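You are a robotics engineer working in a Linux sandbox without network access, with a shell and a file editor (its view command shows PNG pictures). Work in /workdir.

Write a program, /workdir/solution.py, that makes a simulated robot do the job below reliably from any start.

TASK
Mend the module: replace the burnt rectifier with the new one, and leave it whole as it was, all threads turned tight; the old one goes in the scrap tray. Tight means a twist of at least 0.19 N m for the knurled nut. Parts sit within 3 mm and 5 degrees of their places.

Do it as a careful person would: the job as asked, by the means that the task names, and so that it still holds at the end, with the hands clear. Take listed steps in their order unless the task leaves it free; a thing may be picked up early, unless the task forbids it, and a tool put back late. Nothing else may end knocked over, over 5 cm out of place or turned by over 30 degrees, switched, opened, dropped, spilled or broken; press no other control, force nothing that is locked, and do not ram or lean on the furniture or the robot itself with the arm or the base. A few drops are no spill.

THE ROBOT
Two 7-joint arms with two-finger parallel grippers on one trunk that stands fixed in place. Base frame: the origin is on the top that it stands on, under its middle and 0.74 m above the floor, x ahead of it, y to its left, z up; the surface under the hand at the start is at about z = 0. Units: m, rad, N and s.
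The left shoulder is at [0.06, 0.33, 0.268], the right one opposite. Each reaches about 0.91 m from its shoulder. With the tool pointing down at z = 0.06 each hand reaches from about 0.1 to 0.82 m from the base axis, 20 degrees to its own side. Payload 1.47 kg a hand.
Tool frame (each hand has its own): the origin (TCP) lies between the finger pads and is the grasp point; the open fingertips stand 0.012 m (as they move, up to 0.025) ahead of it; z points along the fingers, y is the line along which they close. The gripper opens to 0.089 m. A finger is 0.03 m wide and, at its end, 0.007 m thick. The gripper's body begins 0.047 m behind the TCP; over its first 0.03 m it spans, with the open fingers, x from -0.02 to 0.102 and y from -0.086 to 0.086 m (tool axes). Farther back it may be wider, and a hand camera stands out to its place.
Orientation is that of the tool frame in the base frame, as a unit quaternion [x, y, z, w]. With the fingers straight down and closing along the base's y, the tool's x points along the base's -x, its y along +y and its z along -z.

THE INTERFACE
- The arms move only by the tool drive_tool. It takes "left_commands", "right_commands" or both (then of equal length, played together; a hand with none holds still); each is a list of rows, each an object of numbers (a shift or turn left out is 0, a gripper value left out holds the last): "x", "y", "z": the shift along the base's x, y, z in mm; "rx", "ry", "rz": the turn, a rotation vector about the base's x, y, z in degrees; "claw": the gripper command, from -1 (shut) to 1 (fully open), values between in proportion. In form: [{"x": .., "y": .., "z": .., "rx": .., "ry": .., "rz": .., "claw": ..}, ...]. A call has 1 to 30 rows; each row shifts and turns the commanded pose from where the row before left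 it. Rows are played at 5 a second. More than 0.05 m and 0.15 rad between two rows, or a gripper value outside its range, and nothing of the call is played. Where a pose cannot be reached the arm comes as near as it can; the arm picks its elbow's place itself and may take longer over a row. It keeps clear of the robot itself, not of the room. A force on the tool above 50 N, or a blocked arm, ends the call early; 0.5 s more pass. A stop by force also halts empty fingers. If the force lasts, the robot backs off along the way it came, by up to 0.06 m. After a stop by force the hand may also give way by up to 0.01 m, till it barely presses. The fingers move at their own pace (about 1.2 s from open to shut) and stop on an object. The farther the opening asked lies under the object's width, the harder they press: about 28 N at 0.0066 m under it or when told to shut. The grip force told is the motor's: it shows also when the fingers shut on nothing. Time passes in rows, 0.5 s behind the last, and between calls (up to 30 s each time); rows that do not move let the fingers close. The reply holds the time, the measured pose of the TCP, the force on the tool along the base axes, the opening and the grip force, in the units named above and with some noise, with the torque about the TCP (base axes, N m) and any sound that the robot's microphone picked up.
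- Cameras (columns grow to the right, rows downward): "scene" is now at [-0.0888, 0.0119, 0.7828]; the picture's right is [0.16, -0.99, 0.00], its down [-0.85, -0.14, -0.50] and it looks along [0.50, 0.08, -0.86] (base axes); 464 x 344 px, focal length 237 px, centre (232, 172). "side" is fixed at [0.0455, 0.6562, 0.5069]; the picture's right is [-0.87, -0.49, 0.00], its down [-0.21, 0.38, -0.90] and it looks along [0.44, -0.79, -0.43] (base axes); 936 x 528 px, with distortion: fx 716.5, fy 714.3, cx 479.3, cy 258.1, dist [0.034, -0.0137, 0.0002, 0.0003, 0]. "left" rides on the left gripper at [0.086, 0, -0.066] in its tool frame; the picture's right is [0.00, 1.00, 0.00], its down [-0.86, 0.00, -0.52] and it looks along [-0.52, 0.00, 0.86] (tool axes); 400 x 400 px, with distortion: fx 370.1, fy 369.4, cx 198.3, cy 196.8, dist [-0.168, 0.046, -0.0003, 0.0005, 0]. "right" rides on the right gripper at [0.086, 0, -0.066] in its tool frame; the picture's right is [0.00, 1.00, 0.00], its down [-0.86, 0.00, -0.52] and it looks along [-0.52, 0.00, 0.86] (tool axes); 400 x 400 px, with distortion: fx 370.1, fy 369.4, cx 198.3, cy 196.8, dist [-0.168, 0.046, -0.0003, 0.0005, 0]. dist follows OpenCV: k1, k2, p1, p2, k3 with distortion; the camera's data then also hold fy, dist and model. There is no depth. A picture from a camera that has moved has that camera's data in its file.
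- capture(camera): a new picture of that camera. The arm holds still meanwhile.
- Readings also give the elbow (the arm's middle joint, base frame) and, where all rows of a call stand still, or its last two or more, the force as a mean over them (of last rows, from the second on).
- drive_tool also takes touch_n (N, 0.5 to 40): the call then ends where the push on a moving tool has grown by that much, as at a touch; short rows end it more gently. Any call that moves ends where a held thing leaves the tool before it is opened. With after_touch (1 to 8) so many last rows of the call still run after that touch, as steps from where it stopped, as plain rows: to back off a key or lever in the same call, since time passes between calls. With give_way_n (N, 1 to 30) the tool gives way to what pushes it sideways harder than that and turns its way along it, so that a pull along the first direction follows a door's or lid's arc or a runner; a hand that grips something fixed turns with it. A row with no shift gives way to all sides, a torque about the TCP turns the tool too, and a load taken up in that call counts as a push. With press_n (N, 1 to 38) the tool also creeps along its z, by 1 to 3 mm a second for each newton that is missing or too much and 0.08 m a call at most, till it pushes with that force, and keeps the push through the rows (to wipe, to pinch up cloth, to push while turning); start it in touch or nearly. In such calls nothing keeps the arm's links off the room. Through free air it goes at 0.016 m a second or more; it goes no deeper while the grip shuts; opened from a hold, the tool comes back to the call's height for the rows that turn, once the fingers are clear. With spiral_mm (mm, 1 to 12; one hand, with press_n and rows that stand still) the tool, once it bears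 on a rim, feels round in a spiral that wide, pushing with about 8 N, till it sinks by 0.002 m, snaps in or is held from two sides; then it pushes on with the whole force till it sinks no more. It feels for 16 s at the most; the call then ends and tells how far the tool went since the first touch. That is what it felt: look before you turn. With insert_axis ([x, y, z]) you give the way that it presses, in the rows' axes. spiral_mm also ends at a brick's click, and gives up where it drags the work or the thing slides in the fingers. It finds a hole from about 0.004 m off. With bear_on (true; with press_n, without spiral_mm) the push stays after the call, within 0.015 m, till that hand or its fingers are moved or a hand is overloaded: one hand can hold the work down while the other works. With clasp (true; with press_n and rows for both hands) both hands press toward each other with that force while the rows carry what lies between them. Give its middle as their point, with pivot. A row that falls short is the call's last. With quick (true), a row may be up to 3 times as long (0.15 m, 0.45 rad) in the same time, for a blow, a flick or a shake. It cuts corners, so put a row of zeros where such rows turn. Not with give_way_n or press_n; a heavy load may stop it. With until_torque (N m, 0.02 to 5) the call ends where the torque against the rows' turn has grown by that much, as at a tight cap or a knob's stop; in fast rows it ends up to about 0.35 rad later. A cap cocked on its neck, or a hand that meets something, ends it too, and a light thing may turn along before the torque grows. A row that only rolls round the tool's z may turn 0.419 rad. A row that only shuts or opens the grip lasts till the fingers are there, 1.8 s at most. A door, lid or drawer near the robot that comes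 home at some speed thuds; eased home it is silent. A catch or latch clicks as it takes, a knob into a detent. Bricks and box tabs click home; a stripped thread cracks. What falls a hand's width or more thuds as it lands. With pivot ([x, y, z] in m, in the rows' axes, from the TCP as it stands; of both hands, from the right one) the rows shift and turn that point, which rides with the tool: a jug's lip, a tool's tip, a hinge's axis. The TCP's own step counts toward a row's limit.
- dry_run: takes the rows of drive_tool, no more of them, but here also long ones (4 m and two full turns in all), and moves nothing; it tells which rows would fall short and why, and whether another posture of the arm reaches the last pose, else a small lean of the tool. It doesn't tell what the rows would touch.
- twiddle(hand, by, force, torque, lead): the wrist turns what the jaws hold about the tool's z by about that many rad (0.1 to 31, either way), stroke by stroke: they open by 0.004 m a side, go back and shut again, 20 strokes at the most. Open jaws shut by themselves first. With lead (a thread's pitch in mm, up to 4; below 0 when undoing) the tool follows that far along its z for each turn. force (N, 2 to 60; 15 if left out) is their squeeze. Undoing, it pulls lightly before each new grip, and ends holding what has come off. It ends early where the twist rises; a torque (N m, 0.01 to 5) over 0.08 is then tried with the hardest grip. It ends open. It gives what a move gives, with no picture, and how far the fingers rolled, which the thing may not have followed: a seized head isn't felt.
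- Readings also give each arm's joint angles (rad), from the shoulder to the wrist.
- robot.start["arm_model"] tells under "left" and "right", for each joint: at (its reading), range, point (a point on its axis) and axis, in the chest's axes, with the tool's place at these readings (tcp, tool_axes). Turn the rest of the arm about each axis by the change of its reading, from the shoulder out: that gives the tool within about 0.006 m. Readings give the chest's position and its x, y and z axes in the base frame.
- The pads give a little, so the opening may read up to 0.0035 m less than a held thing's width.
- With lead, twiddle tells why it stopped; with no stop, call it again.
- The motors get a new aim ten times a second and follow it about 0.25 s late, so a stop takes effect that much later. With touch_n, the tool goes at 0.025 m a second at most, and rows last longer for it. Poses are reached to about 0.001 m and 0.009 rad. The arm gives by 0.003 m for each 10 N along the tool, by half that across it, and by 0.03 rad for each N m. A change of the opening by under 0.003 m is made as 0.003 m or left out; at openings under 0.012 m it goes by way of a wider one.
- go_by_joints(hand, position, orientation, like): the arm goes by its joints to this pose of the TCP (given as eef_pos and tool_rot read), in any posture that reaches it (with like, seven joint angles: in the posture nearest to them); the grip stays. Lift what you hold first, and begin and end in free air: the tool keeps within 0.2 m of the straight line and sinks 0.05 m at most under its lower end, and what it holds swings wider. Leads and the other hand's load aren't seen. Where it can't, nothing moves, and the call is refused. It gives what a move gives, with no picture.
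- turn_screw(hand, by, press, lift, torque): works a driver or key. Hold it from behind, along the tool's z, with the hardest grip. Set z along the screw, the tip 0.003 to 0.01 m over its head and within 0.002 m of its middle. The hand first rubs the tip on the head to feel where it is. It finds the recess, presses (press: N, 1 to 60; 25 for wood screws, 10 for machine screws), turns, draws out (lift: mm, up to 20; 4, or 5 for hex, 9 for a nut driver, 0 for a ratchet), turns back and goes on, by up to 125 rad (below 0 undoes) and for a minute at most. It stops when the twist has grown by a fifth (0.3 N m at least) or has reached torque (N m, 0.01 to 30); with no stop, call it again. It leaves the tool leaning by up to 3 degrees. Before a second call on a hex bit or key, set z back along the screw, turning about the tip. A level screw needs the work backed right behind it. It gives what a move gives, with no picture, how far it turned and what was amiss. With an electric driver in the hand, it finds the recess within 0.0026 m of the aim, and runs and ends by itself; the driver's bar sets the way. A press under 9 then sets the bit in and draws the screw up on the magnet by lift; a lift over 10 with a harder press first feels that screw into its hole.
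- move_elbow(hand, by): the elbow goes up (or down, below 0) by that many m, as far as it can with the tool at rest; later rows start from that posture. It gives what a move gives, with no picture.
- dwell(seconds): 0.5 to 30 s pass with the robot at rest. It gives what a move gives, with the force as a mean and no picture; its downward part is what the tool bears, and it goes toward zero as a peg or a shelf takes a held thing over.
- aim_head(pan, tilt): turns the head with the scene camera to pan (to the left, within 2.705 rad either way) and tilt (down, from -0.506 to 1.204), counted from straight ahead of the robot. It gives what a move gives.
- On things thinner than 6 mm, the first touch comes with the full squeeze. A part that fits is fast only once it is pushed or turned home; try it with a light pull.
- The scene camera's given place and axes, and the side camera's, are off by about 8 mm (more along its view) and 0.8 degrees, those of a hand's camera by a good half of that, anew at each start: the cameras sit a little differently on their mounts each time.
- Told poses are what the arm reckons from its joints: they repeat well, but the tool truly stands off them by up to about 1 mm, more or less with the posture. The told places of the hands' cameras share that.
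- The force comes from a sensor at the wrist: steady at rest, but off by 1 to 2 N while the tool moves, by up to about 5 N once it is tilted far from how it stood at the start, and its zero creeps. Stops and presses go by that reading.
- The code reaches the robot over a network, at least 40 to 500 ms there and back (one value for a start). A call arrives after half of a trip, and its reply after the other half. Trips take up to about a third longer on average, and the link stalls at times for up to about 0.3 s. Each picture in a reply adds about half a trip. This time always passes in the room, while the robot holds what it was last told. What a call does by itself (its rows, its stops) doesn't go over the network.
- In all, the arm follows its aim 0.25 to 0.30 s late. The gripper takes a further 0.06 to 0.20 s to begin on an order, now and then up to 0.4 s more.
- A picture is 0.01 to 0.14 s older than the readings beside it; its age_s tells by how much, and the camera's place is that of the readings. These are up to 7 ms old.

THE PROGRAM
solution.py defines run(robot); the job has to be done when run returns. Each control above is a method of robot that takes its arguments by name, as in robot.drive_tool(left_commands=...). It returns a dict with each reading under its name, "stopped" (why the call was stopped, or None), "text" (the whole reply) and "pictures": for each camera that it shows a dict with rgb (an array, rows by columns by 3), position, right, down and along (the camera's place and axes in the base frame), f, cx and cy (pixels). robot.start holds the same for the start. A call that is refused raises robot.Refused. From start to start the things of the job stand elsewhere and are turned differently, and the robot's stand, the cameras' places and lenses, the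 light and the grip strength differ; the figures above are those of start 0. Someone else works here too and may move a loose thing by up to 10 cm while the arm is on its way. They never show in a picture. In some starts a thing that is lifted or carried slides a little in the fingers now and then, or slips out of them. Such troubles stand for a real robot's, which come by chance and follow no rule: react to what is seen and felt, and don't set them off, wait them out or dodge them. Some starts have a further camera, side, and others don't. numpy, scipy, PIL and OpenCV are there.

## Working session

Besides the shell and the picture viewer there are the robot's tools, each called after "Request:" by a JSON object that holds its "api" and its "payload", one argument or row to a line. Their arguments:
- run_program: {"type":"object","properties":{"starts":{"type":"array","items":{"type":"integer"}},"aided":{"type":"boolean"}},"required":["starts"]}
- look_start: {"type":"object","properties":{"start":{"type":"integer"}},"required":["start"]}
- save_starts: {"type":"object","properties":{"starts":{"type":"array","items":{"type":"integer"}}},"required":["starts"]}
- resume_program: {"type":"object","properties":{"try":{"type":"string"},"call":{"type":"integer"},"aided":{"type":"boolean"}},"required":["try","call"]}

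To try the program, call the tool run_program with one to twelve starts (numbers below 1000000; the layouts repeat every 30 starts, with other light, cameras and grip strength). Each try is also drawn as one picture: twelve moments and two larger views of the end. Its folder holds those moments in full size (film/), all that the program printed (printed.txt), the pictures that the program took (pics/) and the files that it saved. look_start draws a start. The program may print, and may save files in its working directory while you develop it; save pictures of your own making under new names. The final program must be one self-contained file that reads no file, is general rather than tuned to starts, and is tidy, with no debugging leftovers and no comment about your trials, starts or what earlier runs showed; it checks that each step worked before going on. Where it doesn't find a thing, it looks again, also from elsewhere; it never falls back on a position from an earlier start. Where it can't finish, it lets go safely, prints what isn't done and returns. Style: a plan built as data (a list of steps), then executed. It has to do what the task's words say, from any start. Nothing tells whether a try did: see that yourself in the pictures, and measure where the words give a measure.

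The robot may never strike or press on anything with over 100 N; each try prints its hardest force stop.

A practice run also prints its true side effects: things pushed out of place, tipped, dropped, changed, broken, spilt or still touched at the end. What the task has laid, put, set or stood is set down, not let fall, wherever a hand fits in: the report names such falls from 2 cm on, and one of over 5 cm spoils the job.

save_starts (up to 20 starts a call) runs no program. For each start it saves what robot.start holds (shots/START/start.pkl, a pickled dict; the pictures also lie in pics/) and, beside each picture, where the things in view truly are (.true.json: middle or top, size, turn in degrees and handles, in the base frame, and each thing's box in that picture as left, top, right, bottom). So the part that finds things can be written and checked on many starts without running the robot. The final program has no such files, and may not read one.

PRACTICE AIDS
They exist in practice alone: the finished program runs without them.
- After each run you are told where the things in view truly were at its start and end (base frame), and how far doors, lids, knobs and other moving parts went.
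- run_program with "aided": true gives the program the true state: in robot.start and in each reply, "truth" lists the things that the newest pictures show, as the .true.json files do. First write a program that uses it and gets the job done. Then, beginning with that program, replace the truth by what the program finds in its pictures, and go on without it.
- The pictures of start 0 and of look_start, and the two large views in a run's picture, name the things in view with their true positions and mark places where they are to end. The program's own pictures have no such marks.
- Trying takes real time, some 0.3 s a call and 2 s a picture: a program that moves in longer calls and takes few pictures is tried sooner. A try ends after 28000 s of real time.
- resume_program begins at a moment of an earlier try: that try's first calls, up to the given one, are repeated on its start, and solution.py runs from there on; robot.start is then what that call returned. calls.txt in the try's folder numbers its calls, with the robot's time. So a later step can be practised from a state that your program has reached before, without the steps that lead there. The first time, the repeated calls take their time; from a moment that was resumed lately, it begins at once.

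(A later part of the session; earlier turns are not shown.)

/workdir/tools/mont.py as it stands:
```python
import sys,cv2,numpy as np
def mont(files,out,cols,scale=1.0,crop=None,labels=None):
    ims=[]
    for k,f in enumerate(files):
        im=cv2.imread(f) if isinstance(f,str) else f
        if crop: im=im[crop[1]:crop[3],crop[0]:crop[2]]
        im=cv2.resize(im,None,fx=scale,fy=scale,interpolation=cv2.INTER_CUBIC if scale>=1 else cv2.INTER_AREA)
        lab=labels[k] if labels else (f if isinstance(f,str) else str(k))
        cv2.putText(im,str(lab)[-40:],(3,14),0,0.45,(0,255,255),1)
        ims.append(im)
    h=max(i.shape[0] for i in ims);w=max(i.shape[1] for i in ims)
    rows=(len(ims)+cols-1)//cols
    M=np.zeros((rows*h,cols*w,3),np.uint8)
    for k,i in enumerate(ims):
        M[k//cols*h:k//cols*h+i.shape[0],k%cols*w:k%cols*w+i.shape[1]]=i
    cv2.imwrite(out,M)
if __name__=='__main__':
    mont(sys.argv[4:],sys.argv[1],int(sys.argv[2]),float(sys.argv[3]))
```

View /workdir/view/a.png

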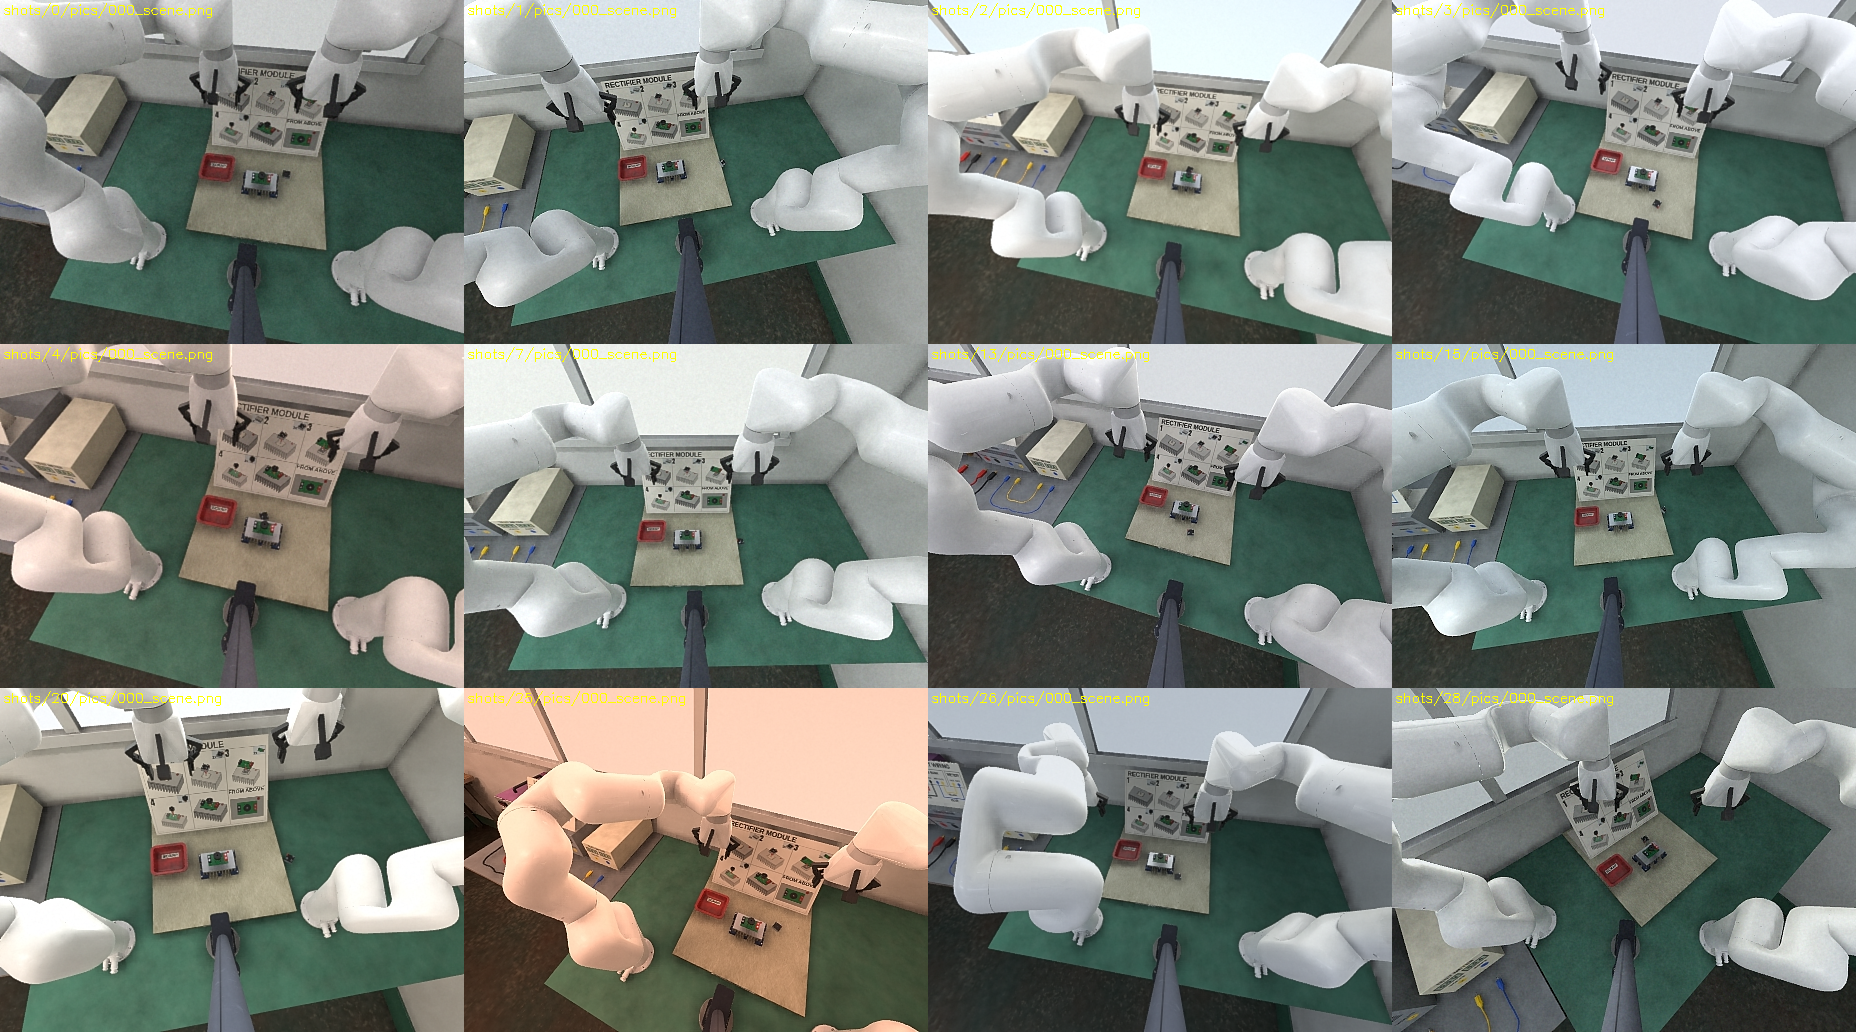

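View /workdir/view/b.png

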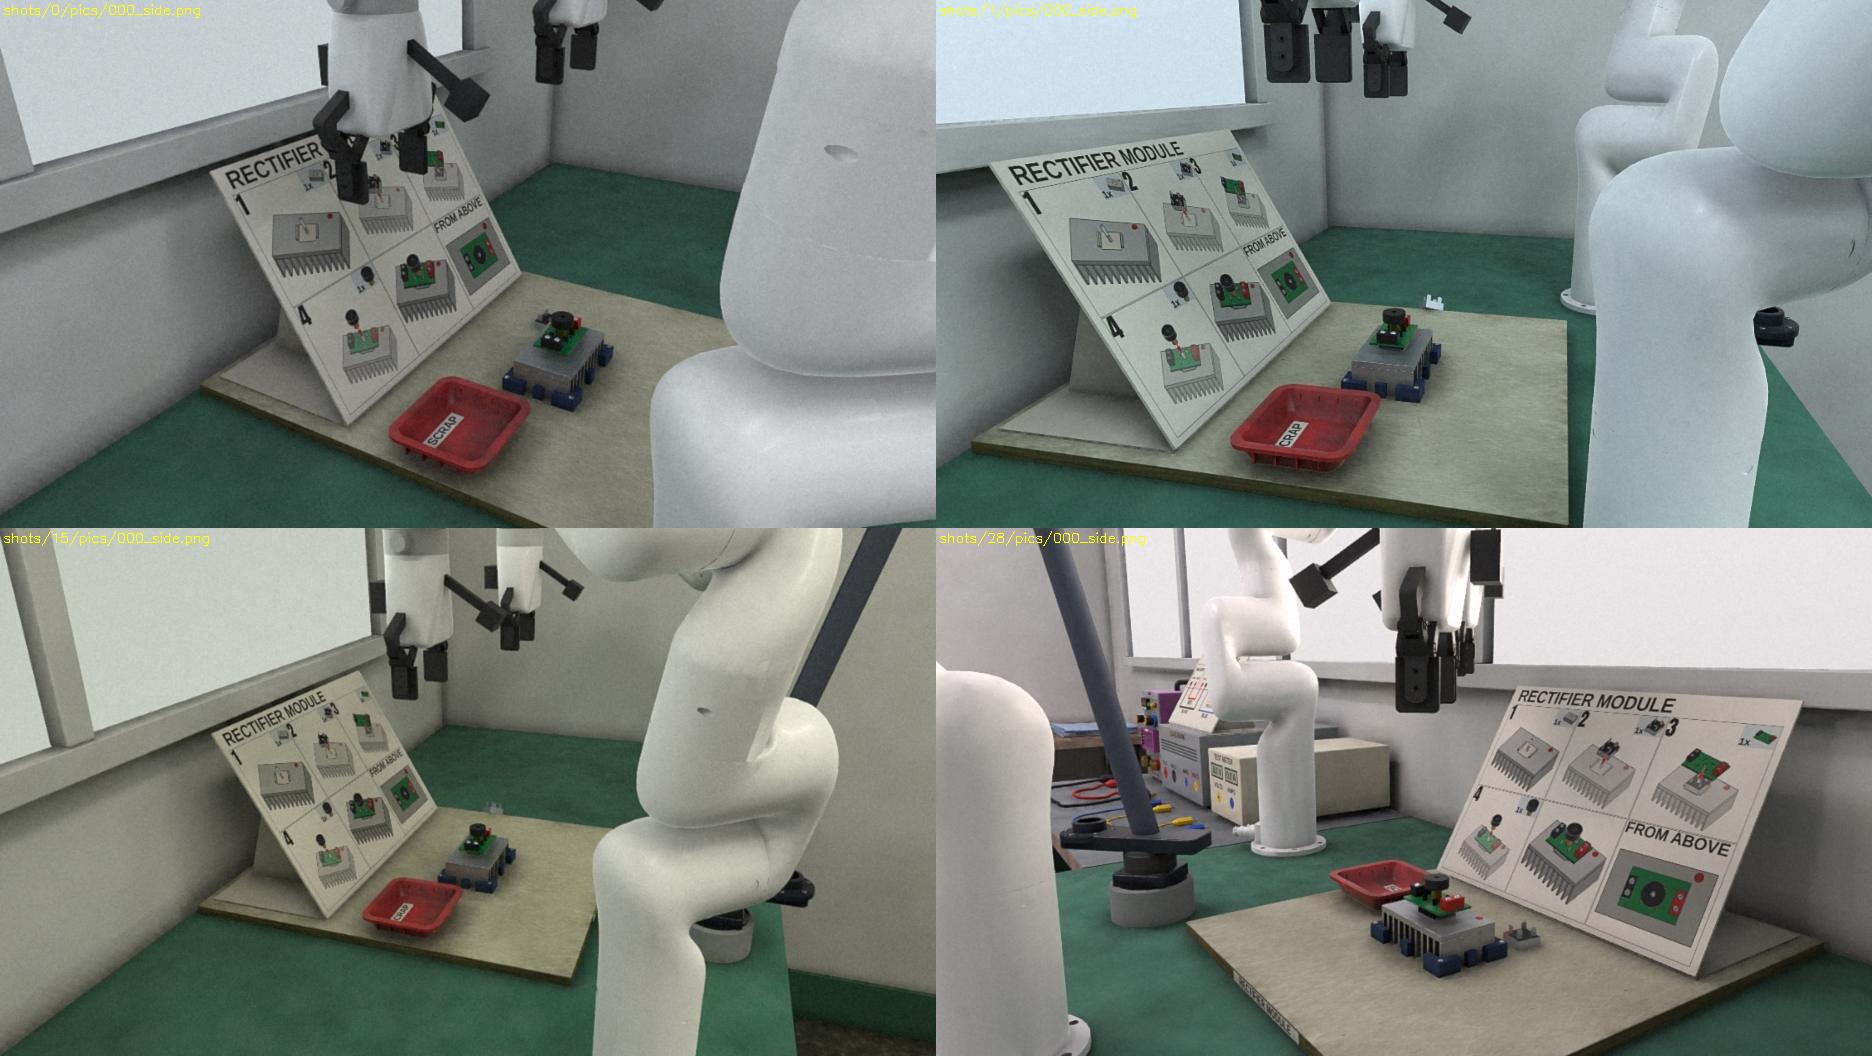

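```bash
cd /workdir; cat > tools/base.py <<'E'
import numpy as np, cv2, json, pickle
from scipy.spatial.transform import Rotation as Rot
CAMP=np.array([0.086,0,-0.066])
def down(yaw=0.0,pitch=0.0):
    """tool down, yaw deg about base z; pitch deg about tool y"""
    return Rot.from_euler('z',yaw,degrees=True)*Rot.from_quat([0,1,0,0])*Rot.from_euler('y',pitch,degrees=True)
class Arm:
    def __init__(s,robot,hand):
        s.r=robot; s.h=hand; s.last=robot.start
        s.sync()
    def sync(s):
        s.p=np.array(s.last[s.h+'_eef_pos'],float); s.R=Rot.from_quat(s.last[s.h+'_tool_rot'])
    def pos(s): return np.array(s.last[s.h+'_eef_pos'],float)
    def rot(s): return Rot.from_quat(s.last[s.h+'_tool_rot'])
    def drive(s,rows,**k):
        s.last=s.r.drive_tool(**{s.h+'_commands':rows},**k); return s.last
    def go(s,p=None,R=None,claw=None,step=0.04,**k):
        p=s.p if p is None else np.array(p,float); R=s.R if R is None else R
        d=p-s.p; rv=(R*s.R.inv()).as_rotvec()
        n=max(1,int(np.ceil(max(np.linalg.norm(d)/step,np.linalg.norm(rv)/0.14))))
        row=dict(zip(['x','y','z','rx','ry','rz'],map(float,list(d/n*1000)+list(np.degrees(rv/n)))))
        if claw is not None: row['claw']=float(claw)
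        rows=[row]*n
        for i in range(0,n,30):
            s.drive(rows[i:i+30],**k)
            if s.last['stopped']: break
        s.p=p; s.R=R
        if s.last['stopped']:
            print('STOP',s.last['stopped']); s.sync()
        return s.last
    def rep(s,tag=''):
        L=s.last;h=s.h
        print(tag,'t',L['clock'],'p',L[h+'_eef_pos'],'err',np.round((s.pos()-s.p)*1000,1),np.round(np.degrees((s.rot()*s.R.inv()).as_rotvec()),2),'F',L[h+'_force'],'T',L[h+'_ft_torque'],'w',L[h+'_gripper_width'],L[h+'_finger_force'],'q',L[h+'_joint angles'],'pics',list(L.get('pictures',{})))
def truth(rep):
    return {t['name']:t for t in rep['truth'] if 'centre' in t}
def view_pose(target,dist,yaw,pitch):
    R=down(yaw,pitch)
    along=R.apply([-0.5156,0,0.8568])
    return np.array(target)-along*dist-R.apply(CAMP),R
E
cat tools/base.py > solution.py; cat >> solution.py <<'E'
def run(robot):
    print(robot.start['truth'])
    T=truth(robot.start)
    a=Arm(robot,'right'); b=Arm(robot,'left')
    b.go([0.3,0.33,0.3]); print(b.last['text']); print(b.last.keys())
    m=np.array(T['knurled nut']['centre']); n=np.array(T['new rectifier']['centre'])
    def shot(t,d,yaw,pitch,tag):
        p,R=view_pose(t,d,yaw,pitch)
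        a.go(p,R); a.rep(tag)
        c=robot.capture(camera='right')
        cv2.imwrite(f'x_{tag}.png',c['pictures']['right']['rgb'][:,:,::-1])
        return c
    c=shot(m,0.16,0,0,'m0'); print(c['text'],c.keys(),c['pictures'].keys())
    shot(m,0.17,0,31,'mtop')
    shot(m,0.17,0,-25,'mlow')
    shot(m,0.18,80,-25,'mlow80')
    shot(m,0.2,80,0,'m80')
    a.go(a.p+[0,0,0.05])
    shot(n,0.2,0,0,'n00')
    shot(n,0.14,0,0,'n0')
    shot(n,0.15,0,31,'ntop')
    shot(n,0.2,0,0,'n00')
    shot(n,0.15,60,-20,'nlow')
    a.go([0.35,-0.1,0.25],down())
    for j,(x,z) in enumerate([(0.50,0.075),(0.555,0.18)]):
        for i,y in enumerate([-0.16,-0.02,0.12]):
            shot([x,y,z],0.2,0,-20,f'leaf{j}{i}')
        a.go(a.p+[-0.03,0,0.05])
E
```

```text
(no output)
```

Request:
{"api": "run_program", "payload": {
  "starts": [0],
  "aided": true
}}

```text
start 0: the program ran to its end; ended at 43 s after 37 calls; force stops 0; side effects: none; picture: runs/003_start0/film.png
truly, at the start (base frame, m): new rectifier middle [0.369, -0.113, 0.026], turned -96.0 degrees; link board middle [0.313, -0.02, 0.071], turned -90.0 degrees; knurled nut middle [0.313, -0.02, 0.08], turned -90.0 degrees; burnt rectifier middle [0.313, -0.02, 0.063], turned -90.0 degrees; scrap tray top [0.353, 0.145, 0.019], turned -90.0 degrees; leaflet middle [0.564, -0.02, 0.148], turned -90.0 degrees; scrap tray middle [0.353, 0.145, 0.029], turned -90.0 degrees; heat sink middle [0.313, -0.02, 0.047], turned -90.0 degrees; rework pallet middle [0.393, -0.02, 0.016], turned -90.0 degrees
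truly, at the end (base frame, m): new rectifier middle [0.369, -0.113, 0.026], turned -96.0 degrees; link board middle [0.313, -0.02, 0.071], turned -90.0 degrees; knurled nut middle [0.313, -0.02, 0.08], turned -90.0 degrees; burnt rectifier middle [0.313, -0.02, 0.063], turned -90.0 degrees; scrap tray top [0.353, 0.145, 0.019], turned -90.0 degrees; leaflet middle [0.564, -0.02, 0.148], turned -90.0 degrees; scrap tray middle [0.353, 0.145, 0.029], turned -90.0 degrees; rework pallet middle [0.393, -0.02, 0.016], turned -90.0 degrees; heat sink middle [0.313, -0.02, 0.047], turned -90.0 degrees
5] [0.09 0.2  0.08] F [0.5, 0.1, 0.4] T [-0.05, 0.08, 0.02] w 0.0888 0.1 q [1.841, -1.119, -1.227, 2.751, -1.115, 0.841, -3.065] pics []
m80 t 13.5 p [0.3094, -0.0372, 0.1849] err [-0.6 -0.3 -0.5] [-0.16  0.01  0.02] F [0.1, 0.0, -0.3] T [0.0, 0.01, 0.0] w 0.0888 0.1 q [2.307, -0.874, -1.215, 2.344, -0.838, 1.314, -2.997] pics []
n00 t 17.7 p [0.3523, -0.1129, 0.1309] err [ 0.4  0.1 -0.5] [ 0.    0.11 -0.23] F [0.2, 0.2, 0.2] T [-0.03, 0.03, 0.0] w 0.0888 0.2 q [1.977, -0.733, -1.276, 2.503, -0.817, 1.07, -1.869] pics []
n0 t 19.0 p [0.3832, -0.1135, 0.0801] err [ 0.4 -0.5  0.1] [0.   0.23 0.  ] F [0.3, -0.3, 0.1] T [0.03, 0.04, 0.0] w 0.0888 0.1 q [2.169, -0.67, -1.576, 2.457, -0.897, 0.916, -1.899] pics []
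ntop t 20.8 p [0.4088, -0.1129, 0.075] err [ 0.2  0.1 -0.1] [ 0.19 -0.04 -0.17] F [0.1, 0.3, -0.4] T [-0.04, 0.05, 0.02] w 0.0888 0.1 q [2.513, -0.962, -1.869, 1.946, -0.567, 1.403, -2.187] pics []
n00 t 22.5 p [0.3521, -0.1134, 0.1319] err [ 0.2 -0.4  0.5] [ 0.   -0.23 -0.23] F [-0.1, -0.2, -0.2] T [0.03, 0.0, 0.0] w 0.0888 0.1 q [1.948, -0.693, -1.255, 2.512, -0.784, 1.04, -1.895] pics []
nlow t 25.2 p [0.3626, -0.1236, 0.0875] err [ 0.2  0.9 -0.2] [-0.04 -0.1  -0.07] F [0.5, 0.3, 0.9] T [-0.08, 0.09, 0.01] w 0.0888 0.0 q [1.784, -0.967, -1.466, 2.737, -1.356, 0.73, -2.784] pics []
leaf00 t 29.3 p [0.448, -0.1595, 0.1682] err [0.1 0.5 0. ] [ 0.06  0.19 -0.34] F [0.7, 0.5, 0.1] T [-0.08, 0.11, -0.03] w 0.0888 0.1 q [1.674, -0.611, -1.152, 2.515, -1.049, 0.86, -1.915] pics []
leaf01 t 31.8 p [0.4489, -0.0202, 0.1672] err [ 1.  -0.2 -1. ] [ 0.06  0.08 -0.34] F [0.0, 0.0, -0.3] T [-0.01, -0.02, -0.01] w 0.0888 0.0 q [2.431, -0.279, -1.642, 2.253, -0.794, 0.761, -1.824] pics []
leaf02 t 33.7 p [0.4494, 0.1201, 0.1675] err [ 1.5  0.1 -0.7] [ 0.02 -0.15 -0.11] F [0.4, -0.2, -0.3] T [0.02, 0.05, 0.0] w 0.0888 0.0 q [3.061, -0.906, -1.738, 1.77, -1.292, 1.326, -1.503] pics []
leaf10 t 38.1 p [0.5036, -0.1595, 0.2738] err [0.7 0.5 0.6] [ 0.13 -0.04 -0.09] F [0.3, -0.4, 0.2] T [0.05, 0.04, 0.01] w 0.0888 0.0 q [2.023, -1.023, -1.122, 2.162, -1.201, 1.452, -1.946] pics []
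leaf11 t 39.9 p [0.5039, -0.0188, 0.2735] err [1.  1.2 0.3] [-0.07 -0.04 -0.25] F [0.6, 0.3, 0.1] T [-0.05, 0.09, -0.02] w 0.0888 0.0 q [2.517, -0.841, -1.372, 1.89, -1.162, 1.422, -1.785] pics []
leaf12 t 41.6 p [0.5036, 0.1063, 0.2726] err [  0.7 -13.7  -0.6] [ 0.04  0.08 -0.23] F [0.5, -0.3, 0.2] T [0.04, 0.08, 0.02] w 0.0888 0.0 q [3.061, -0.869, -1.642, 1.504, -1.21, 1.503, -1.73] pics []
```

```bash
cd /workdir; ls runs/003_start0 runs/003_start0/pics | head -80; head -c 5000 runs/003_start0/printed.txt | tail -c 3300; cd runs/003_start0; python3 ../../tools/mont.py ../../view/a.png 3 1.6 x_m0.png x_mtop.png x_mlow.png x_mlow80.png x_m80.png x_n0.png; python3 ../../tools/mont.py ../../view/b.png 3 1.6 x_leaf1{0,1,2}.png x_leaf0{0,1,2}.png; python3 -c "
import cv2
cv2.imwrite('../../view/b.png',cv2.imread('../../view/b.png'))
ims=[cv2.resize(cv2.imread(f'x_leaf{j}{i}.png')[::-1,::-1],None,fx=1.6,fy=1.6,interpolation=cv2.INTER_CUBIC) for j in (1,0) for i in (2,1,0)]
import numpy as np
cv2.imwrite('../../view/b.png',np.vstack([np.hstack(ims[:3]),np.hstack(ims[3:])]))"
```

```text
runs/003_start0:
calls.txt
film
film.png
pics
printed.txt
solution.py
x_leaf00.png
x_leaf01.png
x_leaf02.png
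x_leaf10.png
x_leaf11.png
x_leaf12.png
x_m0.png
x_m80.png
x_mlow.png
x_mlow80.png
x_mtop.png
x_n0.png
x_n00.png
x_nlow.png
x_ntop.png

runs/003_start0/pics:
000_left.json
000_left.png
000_right.json
000_right.png
000_scene.json
000_scene.png
000_side.json
000_side.png
003_right.json
003_right.png
006_right.json
006_right.png
008_right.json
008_right.png
011_right.json
011_right.png
013_right.json
013_right.png
017_right.json
017_right.png
019_right.json
019_right.png
021_right.json
021_right.png
023_right.json
023_right.png
026_right.json
026_right.png
029_right.json
029_right.png
032_right.json
032_right.png
034_right.json
034_right.png
038_right.json
038_right.png
040_right.json
040_right.png
042_right.json
042_right.png
width: 0.0888
right_finger_force: 0.1
right_joint angles: [1.033, -0.393, -0.36, 2.025, -0.134, 1.489, -2.433]
right_elbow: [0.0421, -0.397, 0.558]
left joints allow a turn about the tool's z of: [1.745, -6.283]
chest position: [-0.0001, 0.0, 0.2679]
chest axes: [[1.0, 0.0001, 0.0], [-0.0001, 1.0, 0.0], [0.0, 0.0, 1.0]]
head pan, tilt: [0.164, 1.042]
dict_keys(['stopped', 'text', 'clock', 'left_eef_pos', 'left_tool_rot', 'left_force', 'left_ft_torque', 'left_gripper_width', 'left_finger_force', 'left_joint angles', 'left_elbow', 'right_eef_pos', 'right_tool_rot', 'right_force', 'right_ft_torque', 'right_gripper_width', 'right_finger_force', 'right_joint angles', 'right_elbow', "left joints allow a turn about the tool's z of", 'chest position', 'chest axes', 'head pan, tilt', 'truth', 'pictures'])
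m0 t 4.4 p [0.317, -0.0204, 0.1507] err [ 0.5 -0.4 -0.4] [-0.11  0.    0.11] F [0.7, 0.0, -0.4] T [0.01, 0.1, 0.0] w 0.0888 0.1 q [1.112, -0.119, -0.23, 2.405, -0.037, 0.855, -2.236] pics []
taken dict_keys(['stopped', 'text', 'taken', 'truth', 'pictures']) dict_keys(['right'])
mtop t 6.3 p [0.3526, -0.0192, 0.1494] err [-0.   0.8  0.3] [ 0.22 -0.15 -0.06] F [-0.2, 0.0, -1.0] T [-0.01, 0.05, 0.0] w 0.0888 0.0 q [0.942, 0.295, -0.328, 1.918, 0.398, 1.419, -2.693] pics []
mlow t 8.7 p [0.2772, -0.0196, 0.1515] err [-0.6  0.4  0. ] [ 0.14  0.18 -0.09] F [0.8, -0.2, 0.1] T [0.02, 0.11, 0.01] w 0.0888 0.1 q [1.115, -0.298, -0.002, 2.655, -0.635, 0.686, -1.548] pics []
mlow80 t 11.8 p [0.3061, -0.0628, 0.1566] err [ 0.6 -0.  -0.5] [0.09 0.2  0.08] F [0.5, 0.1, 0.4] T [-0.05, 0.08, 0.02] w 0.0888 0.1 q [1.841, -1.119, -1.227, 2.751, -1.115, 0.841, -3.065] pics []
m80 t 13.5 p [0.3094, -0.0372, 0.1849] err [-0.6 -0.3 -0.5] [-0.16  0.01  0.02] F [0.1, 0.0, -0.3] T [0.0, 0.01, 0.0] w 0.0888 0.1 q [2.307, -0.874, -1.215, 2.344, -0.838, 1.314, -2.997] pics []
n00 t 17.7 p [0.3523, -0.1129, 0.1309] err [ 0.4  0.1 -0.5] [ 0.    0.11 -0.23] F [0.2, 0.2, 0.2] T [-0.03, 0.03, 0.0] w 0.0888 0.2 q [1.977, -0.733, -1.276, 2.503, -0.817, 1.07, -1.869] pics []
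n0 t 19.0 p [0.3832, -0.1135, 0.0801] err [ 0.4 -0.5  0.1] [0.   0.23 0.  ] F [0.3, -0.3, 0.1] T [0.03, 0.04, 0.0] w 0.0888 0.1 q [2.169, -0.67, -1.576, 2.457, -0.897, 0.916, -1.899] pics []
ntop t 20.8 p [0.4088, -0.1129, 0.075] err [ 0.2  0.1 -0.1] [ 0.19 -0.04 -0.17] F [0.1, 0.3, -0.4] T [-0.04, 0.05, 0.02] w 0.0888 0.1 q [2.513, -0.962, -1.869, 1.946, -0.567, 1.403, -2.187] pics []
n00 t 22.5 p [0.3521, -0.1134, 0.1319] err [ 0.2 -0.4  0.5] [ 0.   -0.23 -0.23] F [-0.1, -0.2, -0.2] T [0.03, 0.0, 0.0] w 0.0888 0.1 q [1.948, -0.693, -1.255, 2.512, -0.784, 1.04, -1.895] pics []
nlow t 25.2 p [0.3626, -0.1236, 0.0875] err [ 0.2  0.9 -0.2] [-0.04 -0.1  -0.07] F [0.5, 0.3, 0.9] T [-0.08, 0.09, 0.01] w 0.0888 0.0 q [1.784, -0.967, -1.466, 2.737, -1.356, 0.73, -2.784] pics []
leaf00 t 29.3 p [0.448, -0.1595, 0.1682] err [0.1 0.5 0. ] [ 0.06  0.19 -0.34] F [0.7, 0.5, 0.1] T [-0.08, 0.11, -0.03] w 0.0888 0.1 q [1.674, -0.611, -1.152, 2.515, -1.049, 0.86, -1.915] pics []
leaf01 t 31.8 p [0.4489, -0.0202, 0.1672] err [ 1.  -0.2 -1. ] [ 0.06  0.08 -0.34] F [0.0, 0.0, -0.3] T [-0.01, -0.02, -0.01] w 0.0888 0.0 q [2.431, -0.279, -1.642, 2.253, -0.794, 0.761, -1.824] pics []
leaf02 t 33.7 p [0.4494, 0.1201, 0.1675] err [ 1.5  
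```

View /workdir/view/a.png

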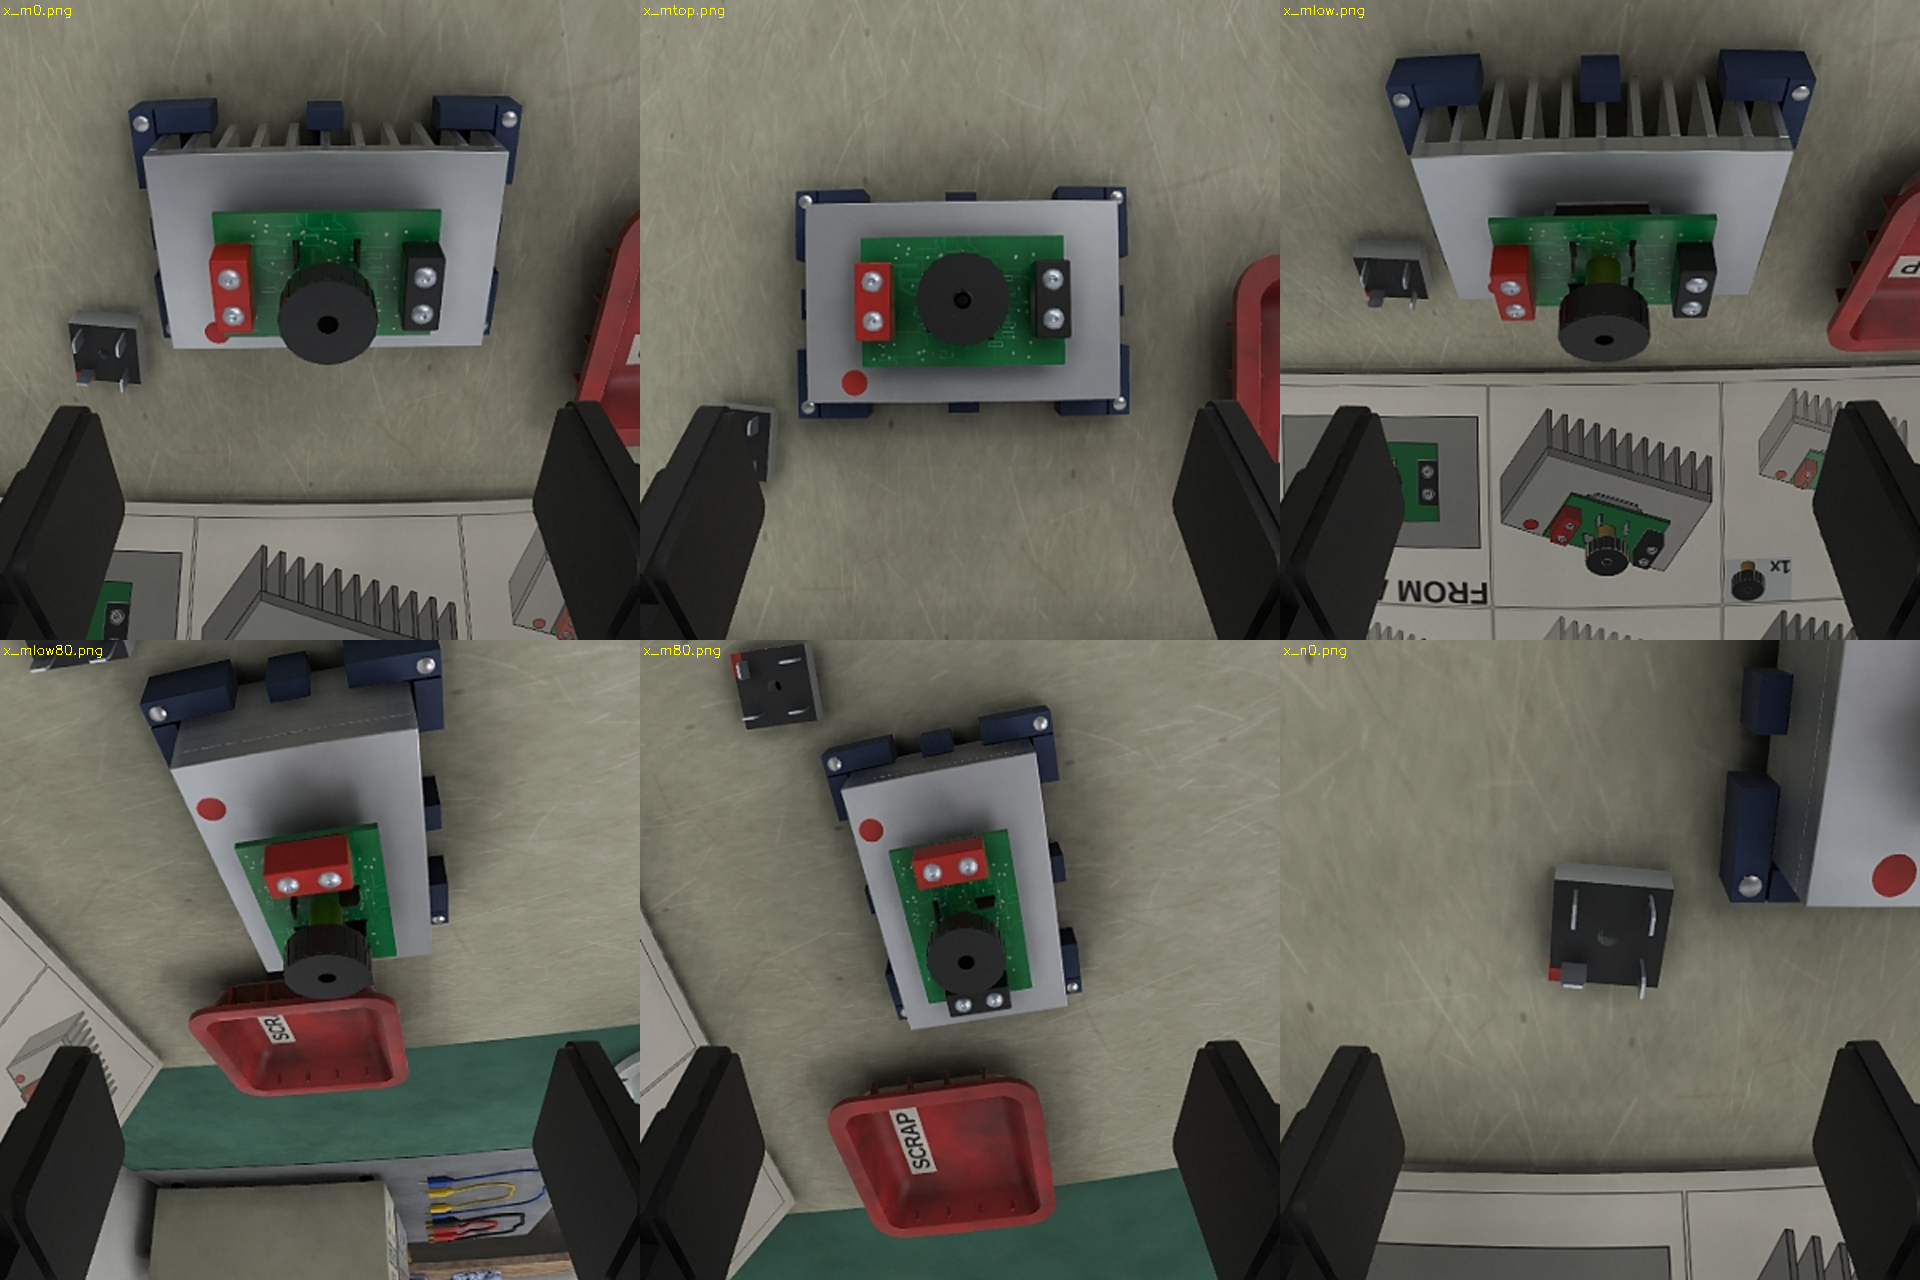

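View /workdir/view/b.png

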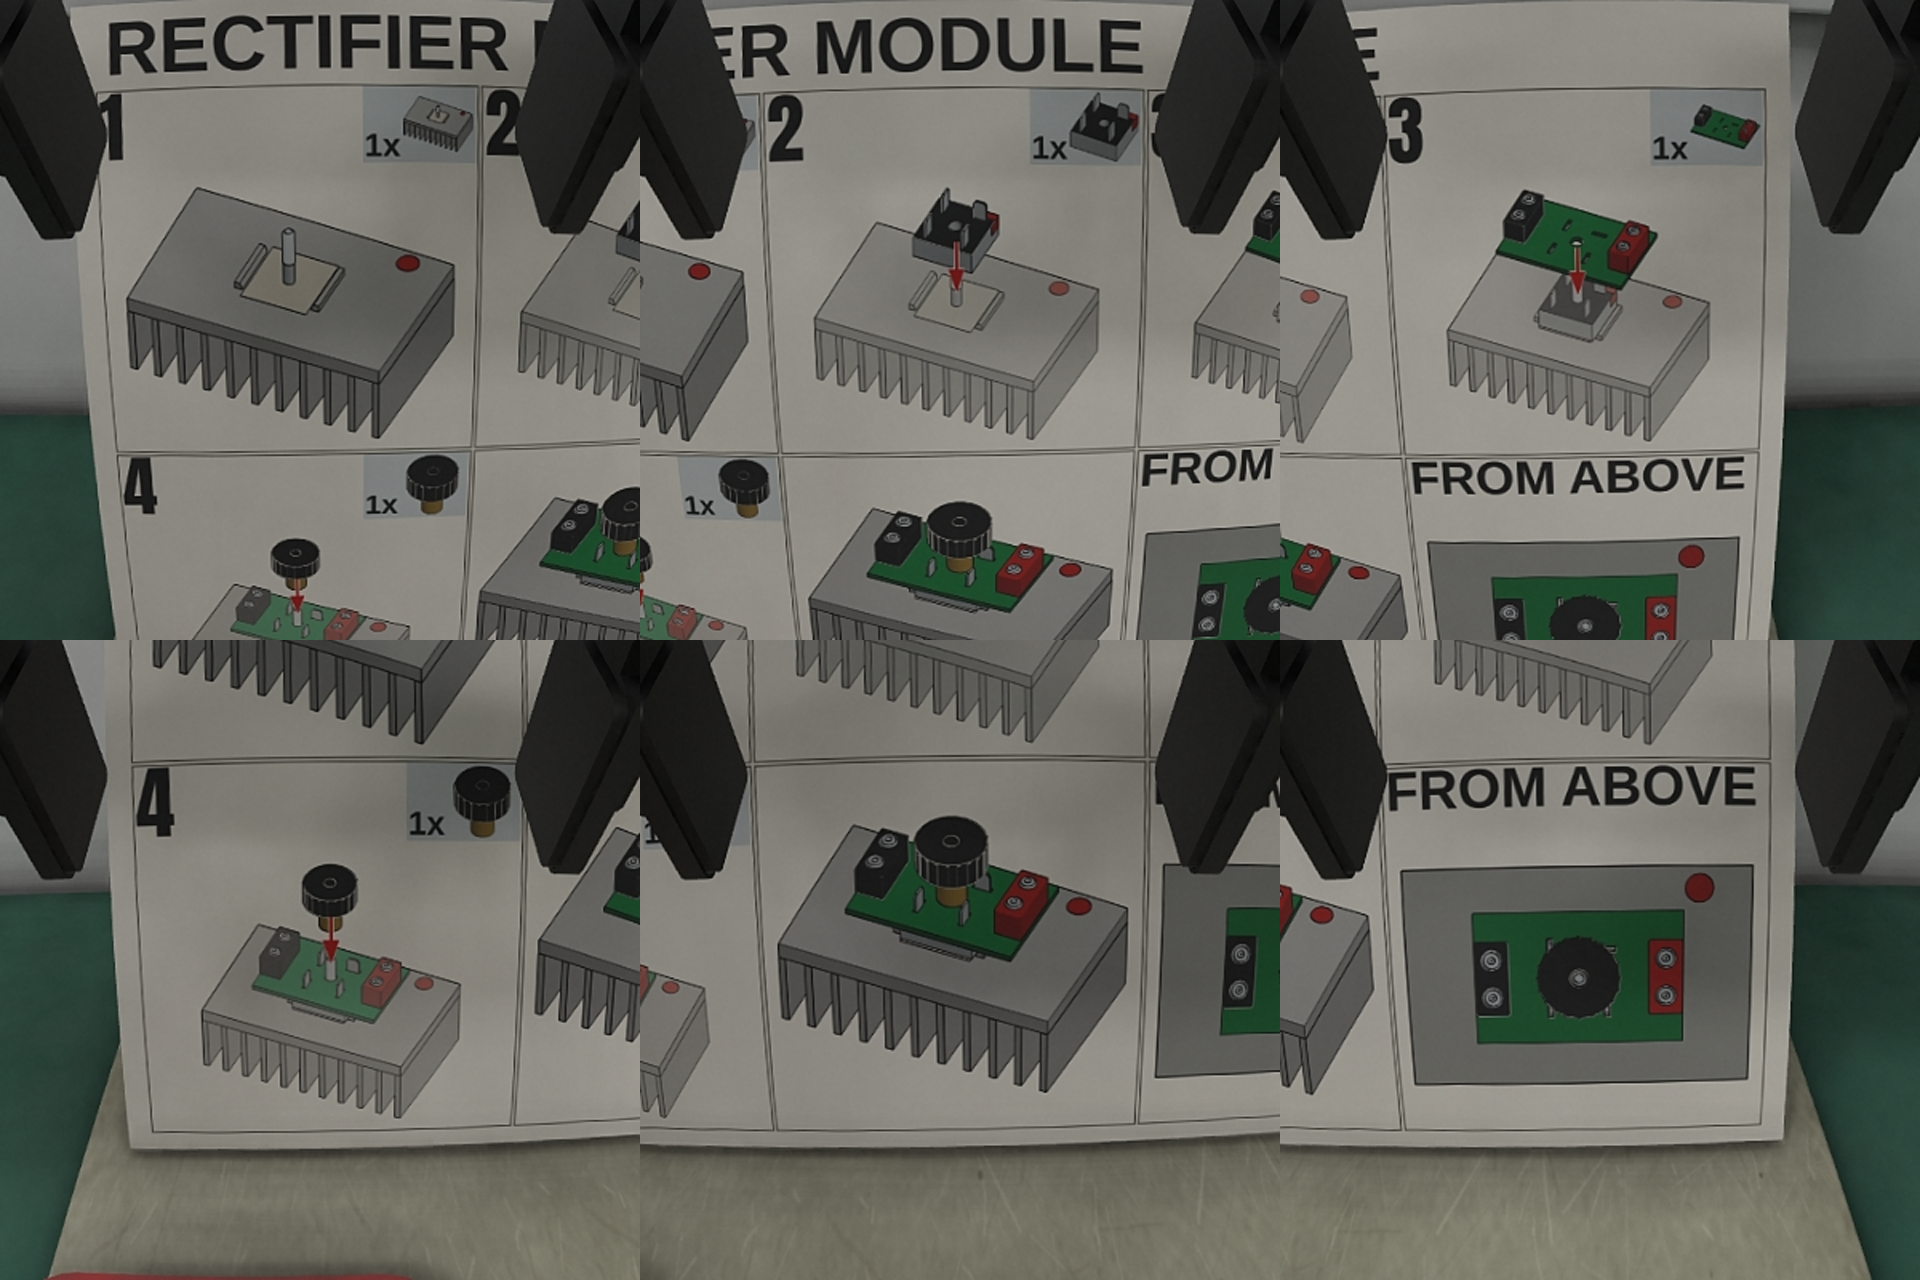

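```bash
cd /workdir; cat >> tools/base.py <<'E'
def claw(w): return float(np.clip(w/0.0889*2-1,-1,1))
def short(rep):
    return ' || '.join(l for l in rep['text'].split('\n') if not l.startswith(('left_','right_','chest','head','clock')))
def tr(rep,*names):
    T=truth(rep)
    return ' | '.join(f"{n} {t['centre']} y{t['yaw']} t{t['tilt']}" for n,t in T.items() if any(k in n for k in names))
E
cat tools/base.py > solution.py; cat >> solution.py <<'E'
def run(robot):
    T=truth(robot.start)
    a=Arm(robot,'right'); b=Arm(robot,'left')
    b.go([0.3,0.33,0.3])
    m=np.array(T['knurled nut']['centre'])
    def snap(tag,cam='right'):
        c=robot.capture(camera=cam)
        cv2.imwrite(f'x_{tag}.png',c['pictures'][cam]['rgb'][:,:,::-1])
        print('  snap',tag,tr(c,'nut','link','burnt','heat'))
        return c
    a.go([m[0],m[1],0.15],down(-45),claw=claw(0.04)); a.rep('above'); print(short(a.last))
    a.go([m[0],m[1],0.1055],touch_n=5); a.rep('at'); snap('at'); 
    a.go(claw=claw(0.02)); a.rep('grip'); snap('grip'); snap('side0','side')
    for i in range(6):
        a.last=robot.twiddle(hand='right',by=-6.28,force=30,lead=-0.8); a.sync(); a.rep('tw'); print(short(a.last)); snap(f'tw{i}')
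        if 'come off' in a.last['text'] or 'came off' in a.last['text']: break
    snap('side1','side')
E
```

```text
(no output)
```

Request:
{"api": "run_program", "payload": {
  "starts": [0],
  "aided": true
}}

```text
start 0: the program ran to its end; ended at 219 s after 20 calls; force stops 0; side effects: none; picture: runs/004_start0/film.png
truly, at the start (base frame, m): new rectifier middle [0.369, -0.113, 0.026], turned -96.0 degrees; link board middle [0.313, -0.02, 0.071], turned -90.0 degrees; knurled nut middle [0.313, -0.02, 0.08], turned -90.0 degrees; burnt rectifier middle [0.313, -0.02, 0.063], turned -90.0 degrees; scrap tray top [0.353, 0.145, 0.019], turned -90.0 degrees; leaflet middle [0.564, -0.02, 0.148], turned -90.0 degrees; scrap tray middle [0.353, 0.145, 0.029], turned -90.0 degrees; heat sink middle [0.313, -0.02, 0.047], turned -90.0 degrees; rework pallet middle [0.393, -0.02, 0.016], turned -90.0 degrees
truly, at the end (base frame, m): new rectifier middle [0.369, -0.113, 0.026], turned -96.0 degrees; link board middle [0.313, -0.02, 0.071], turned -90.0 degrees; knurled nut middle [0.313, -0.02, 0.085], turned -91.0 degrees; burnt rectifier middle [0.312, -0.02, 0.064], turned -90.0 degrees; scrap tray top [0.353, 0.145, 0.019], turned -90.0 degrees; heat sink middle [0.313, -0.02, 0.047], turned -90.0 degrees; rework pallet middle [0.393, -0.02, 0.016], turned -90.0 degrees; scrap tray middle [0.353, 0.145, 0.029], turned -90.0 degrees; leaflet middle [0.564, -0.02, 0.148], turned -90.0 degrees
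, 0.712, -1.464] pics []
fingers rolled: -6.283 || strokes: 3
  snap tw0 link board [0.313, -0.02, 0.071] y-90.0 t0 | knurled nut [0.313, -0.02, 0.081] y-91.0 t0 | burnt rectifier [0.313, -0.02, 0.064] y-90.0 t0 | heat sink [0.313, -0.02, 0.047] y-90.0 t0
tw t 79.0 p [0.3124, -0.0198, 0.1061] err [0. 0. 0.] [0. 0. 0.] F [0.2, -0.3, 0.3] T [0.04, 0.03, 0.0] w 0.0388 0.1 q [0.642, -0.03, 0.246, 2.459, 0.009, 0.719, -1.464] pics []
fingers rolled: -6.283 || strokes: 3
  snap tw1 link board [0.313, -0.02, 0.071] y-90.0 t0 | knurled nut [0.313, -0.02, 0.081] y-91.0 t0 | burnt rectifier [0.313, -0.02, 0.064] y-90.0 t0 | heat sink [0.313, -0.02, 0.047] y-90.0 t0
tw t 113.7 p [0.3123, -0.02, 0.1065] err [0. 0. 0.] [0. 0. 0.] F [0.4, -0.3, 0.4] T [0.04, 0.06, -0.01] w 0.0388 0.0 q [0.569, -0.035, 0.319, 2.463, 0.012, 0.717, -1.468] pics []
fingers rolled: -6.283 || strokes: 3
  snap tw2 link board [0.313, -0.02, 0.071] y-90.0 t0 | knurled nut [0.313, -0.02, 0.082] y-91.0 t0 | burnt rectifier [0.312, -0.02, 0.064] y-90.0 t0 | heat sink [0.313, -0.02, 0.047] y-90.0 t0
tw t 148.5 p [0.3119, -0.0192, 0.1076] err [0. 0. 0.] [0. 0. 0.] F [0.1, -0.3, 0.1] T [0.03, 0.01, 0.0] w 0.0388 0.0 q [0.529, -0.037, 0.363, 2.461, 0.014, 0.721, -1.466] pics []
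fingers rolled: -6.283 || strokes: 3
  snap tw3 link board [0.313, -0.02, 0.071] y-90.0 t0 | knurled nut [0.313, -0.02, 0.083] y-91.0 t0 | burnt rectifier [0.312, -0.02, 0.064] y-90.0 t0 | heat sink [0.313, -0.02, 0.047] y-90.0 t0
tw t 183.2 p [0.3127, -0.0199, 0.1081] err [0. 0. 0.] [0. 0. 0.] F [0.4, -0.2, -0.1] T [0.02, 0.05, 0.0] w 0.0388 0.1 q [0.506, -0.042, 0.384, 2.466, 0.017, 0.714, -1.457] pics []
fingers rolled: -6.283 || strokes: 3
  snap tw4 link board [0.313, -0.02, 0.071] y-90.0 t0 | knurled nut [0.313, -0.02, 0.084] y-92.0 t0 | burnt rectifier [0.313, -0.02, 0.064] y-90.0 t0 | heat sink [0.313, -0.02, 0.047] y-90.0 t0
tw t 218.1 p [0.3126, -0.0206, 0.1092] err [0. 0. 0.] [0. 0. 0.] F [0.4, -0.1, 0.4] T [0.01, 0.06, 0.0] w 0.0388 0.0 q [0.503, -0.051, 0.384, 2.473, 0.026, 0.709, -1.47] pics []
fingers rolled: -6.283 || strokes: 3
  snap tw5 link board [0.313, -0.02, 0.071] y-90.0 t0 | knurled nut [0.313, -0.02, 0.085] y-91.0 t0 | burnt rectifier [0.312, -0.02, 0.064] y-90.0 t0 | heat sink [0.313, -0.02, 0.047] y-90.0 t0
  snap side1 link board [0.313, -0.02, 0.071] y-90.0 t0 | knurled nut [0.313, -0.02, 0.085] y-91.0 t0 | burnt rectifier [0.312, -0.02, 0.064] y-90.0 t0 | heat sink [0.313, -0.02, 0.047] y-90.0 t0
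```

```bash
cd /workdir/runs/004_start0; cat calls.txt | cut -c1-200; head -12 printed.txt | cut -c1-330; python3 ../../tools/mont.py ../../view/a.png 3 1.5 x_at.png x_grip.png x_tw5.png
```

```text
1 2.2 s drive_tool
2 4.4 s drive_tool
3 6.9 s drive_tool
4 7.0 s capture
5 9.4 s drive_tool
6 9.5 s capture
7 9.7 s capture
8 44.1 s twiddle
9 44.2 s capture
10 79.0 s twiddle
11 79.2 s capture
12 113.7 s twiddle
13 113.9 s capture
14 148.5 s twiddle
15 148.6 s capture
16 183.2 s twiddle
17 183.4 s capture
18 218.1 s twiddle
19 218.2 s capture
20 218.5 s capture
above t 4.4 p [0.313, -0.02, 0.149] err [ 0.  0. -1.] [ 0.09  0.21 -0.03] F [0.6, 0.0, -0.5] T [0.01, 0.1, 0.0] w 0.0396 0.0 q [1.005, -0.122, -0.119, 2.416, -0.012, 0.848, -1.457] pics []
right joints allow a turn about the tool's z of: [4.538, -1.571]
at t 6.9 p [0.3131, -0.0203, 0.1048] err [ 0.1 -0.3 -0.7] [ 0.13  0.32 -0.03] F [-0.3, 0.1, -0.2] T [-0.02, -0.05, 0.0] w 0.0396 0.1 q [0.998, -0.031, -0.115, 2.468, 0.003, 0.705, -1.475] pics []
  snap at link board [0.313, -0.02, 0.071] y-90.0 t0 | knurled nut [0.313, -0.02, 0.08] y-90.0 t0 | burnt rectifier [0.313, -0.02, 0.063] y-90.0 t0 | heat sink [0.313, -0.02, 0.047] y-90.0 t0
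grip t 9.4 p [0.3133, -0.0202, 0.1051] err [ 0.3 -0.2 -0.4] [ 0.24  0.27 -0.03] F [-0.3, 0.3, -0.1] T [-0.03, -0.06, 0.01] w 0.026 16.9 q [0.998, -0.031, -0.115, 2.468, 0.002, 0.705, -1.475] pics []
  snap grip link board [0.313, -0.02, 0.071] y-90.0 t0 | knurled nut [0.313, -0.02, 0.08] y-90.0 t0 | burnt rectifier [0.313, -0.02, 0.063] y-90.0 t0 | heat sink [0.313, -0.02, 0.047] y-90.0 t0
  snap side0 link board [0.313, -0.02, 0.071] y-90.0 t0 | knurled nut [0.313, -0.02, 0.08] y-90.0 t0 | burnt rectifier [0.313, -0.02, 0.063] y-90.0 t0 | heat sink [0.313, -0.02, 0.047] y-90.0 t0
tw t 44.1 p [0.3129, -0.0198, 0.1058] err [0. 0. 0.] [0. 0. 0.] F [0.1, -0.2, 0.0] T [0.03, 0.01, -0.01] w 0.0388 0.1 q [0.775, -0.03, 0.112, 2.463, 0.007, 0.712, -1.464] pics []
fingers rolled: -6.283 || strokes: 3
  snap tw0 link board [0.313, -0.02, 0.071] y-90.0 t0 | knurled nut [0.313, -0.02, 0.081] y-91.0 t0 | burnt rectifier [0.313, -0.02, 0.064] y-90.0 t0 | heat sink [0.313, -0.02, 0.047] y-90.0 t0
tw t 79.0 p [0.3124, -0.0198, 0.1061] err [0. 0. 0.] [0. 0. 0.] F [0.2, -0.3, 0.3] T [0.04, 0.03, 0.0] w 0.0388 0.1 q [0.642, -0.03, 0.246, 2.459, 0.009, 0.719, -1.464] pics []
fingers rolled: -6.283 || strokes: 3
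```

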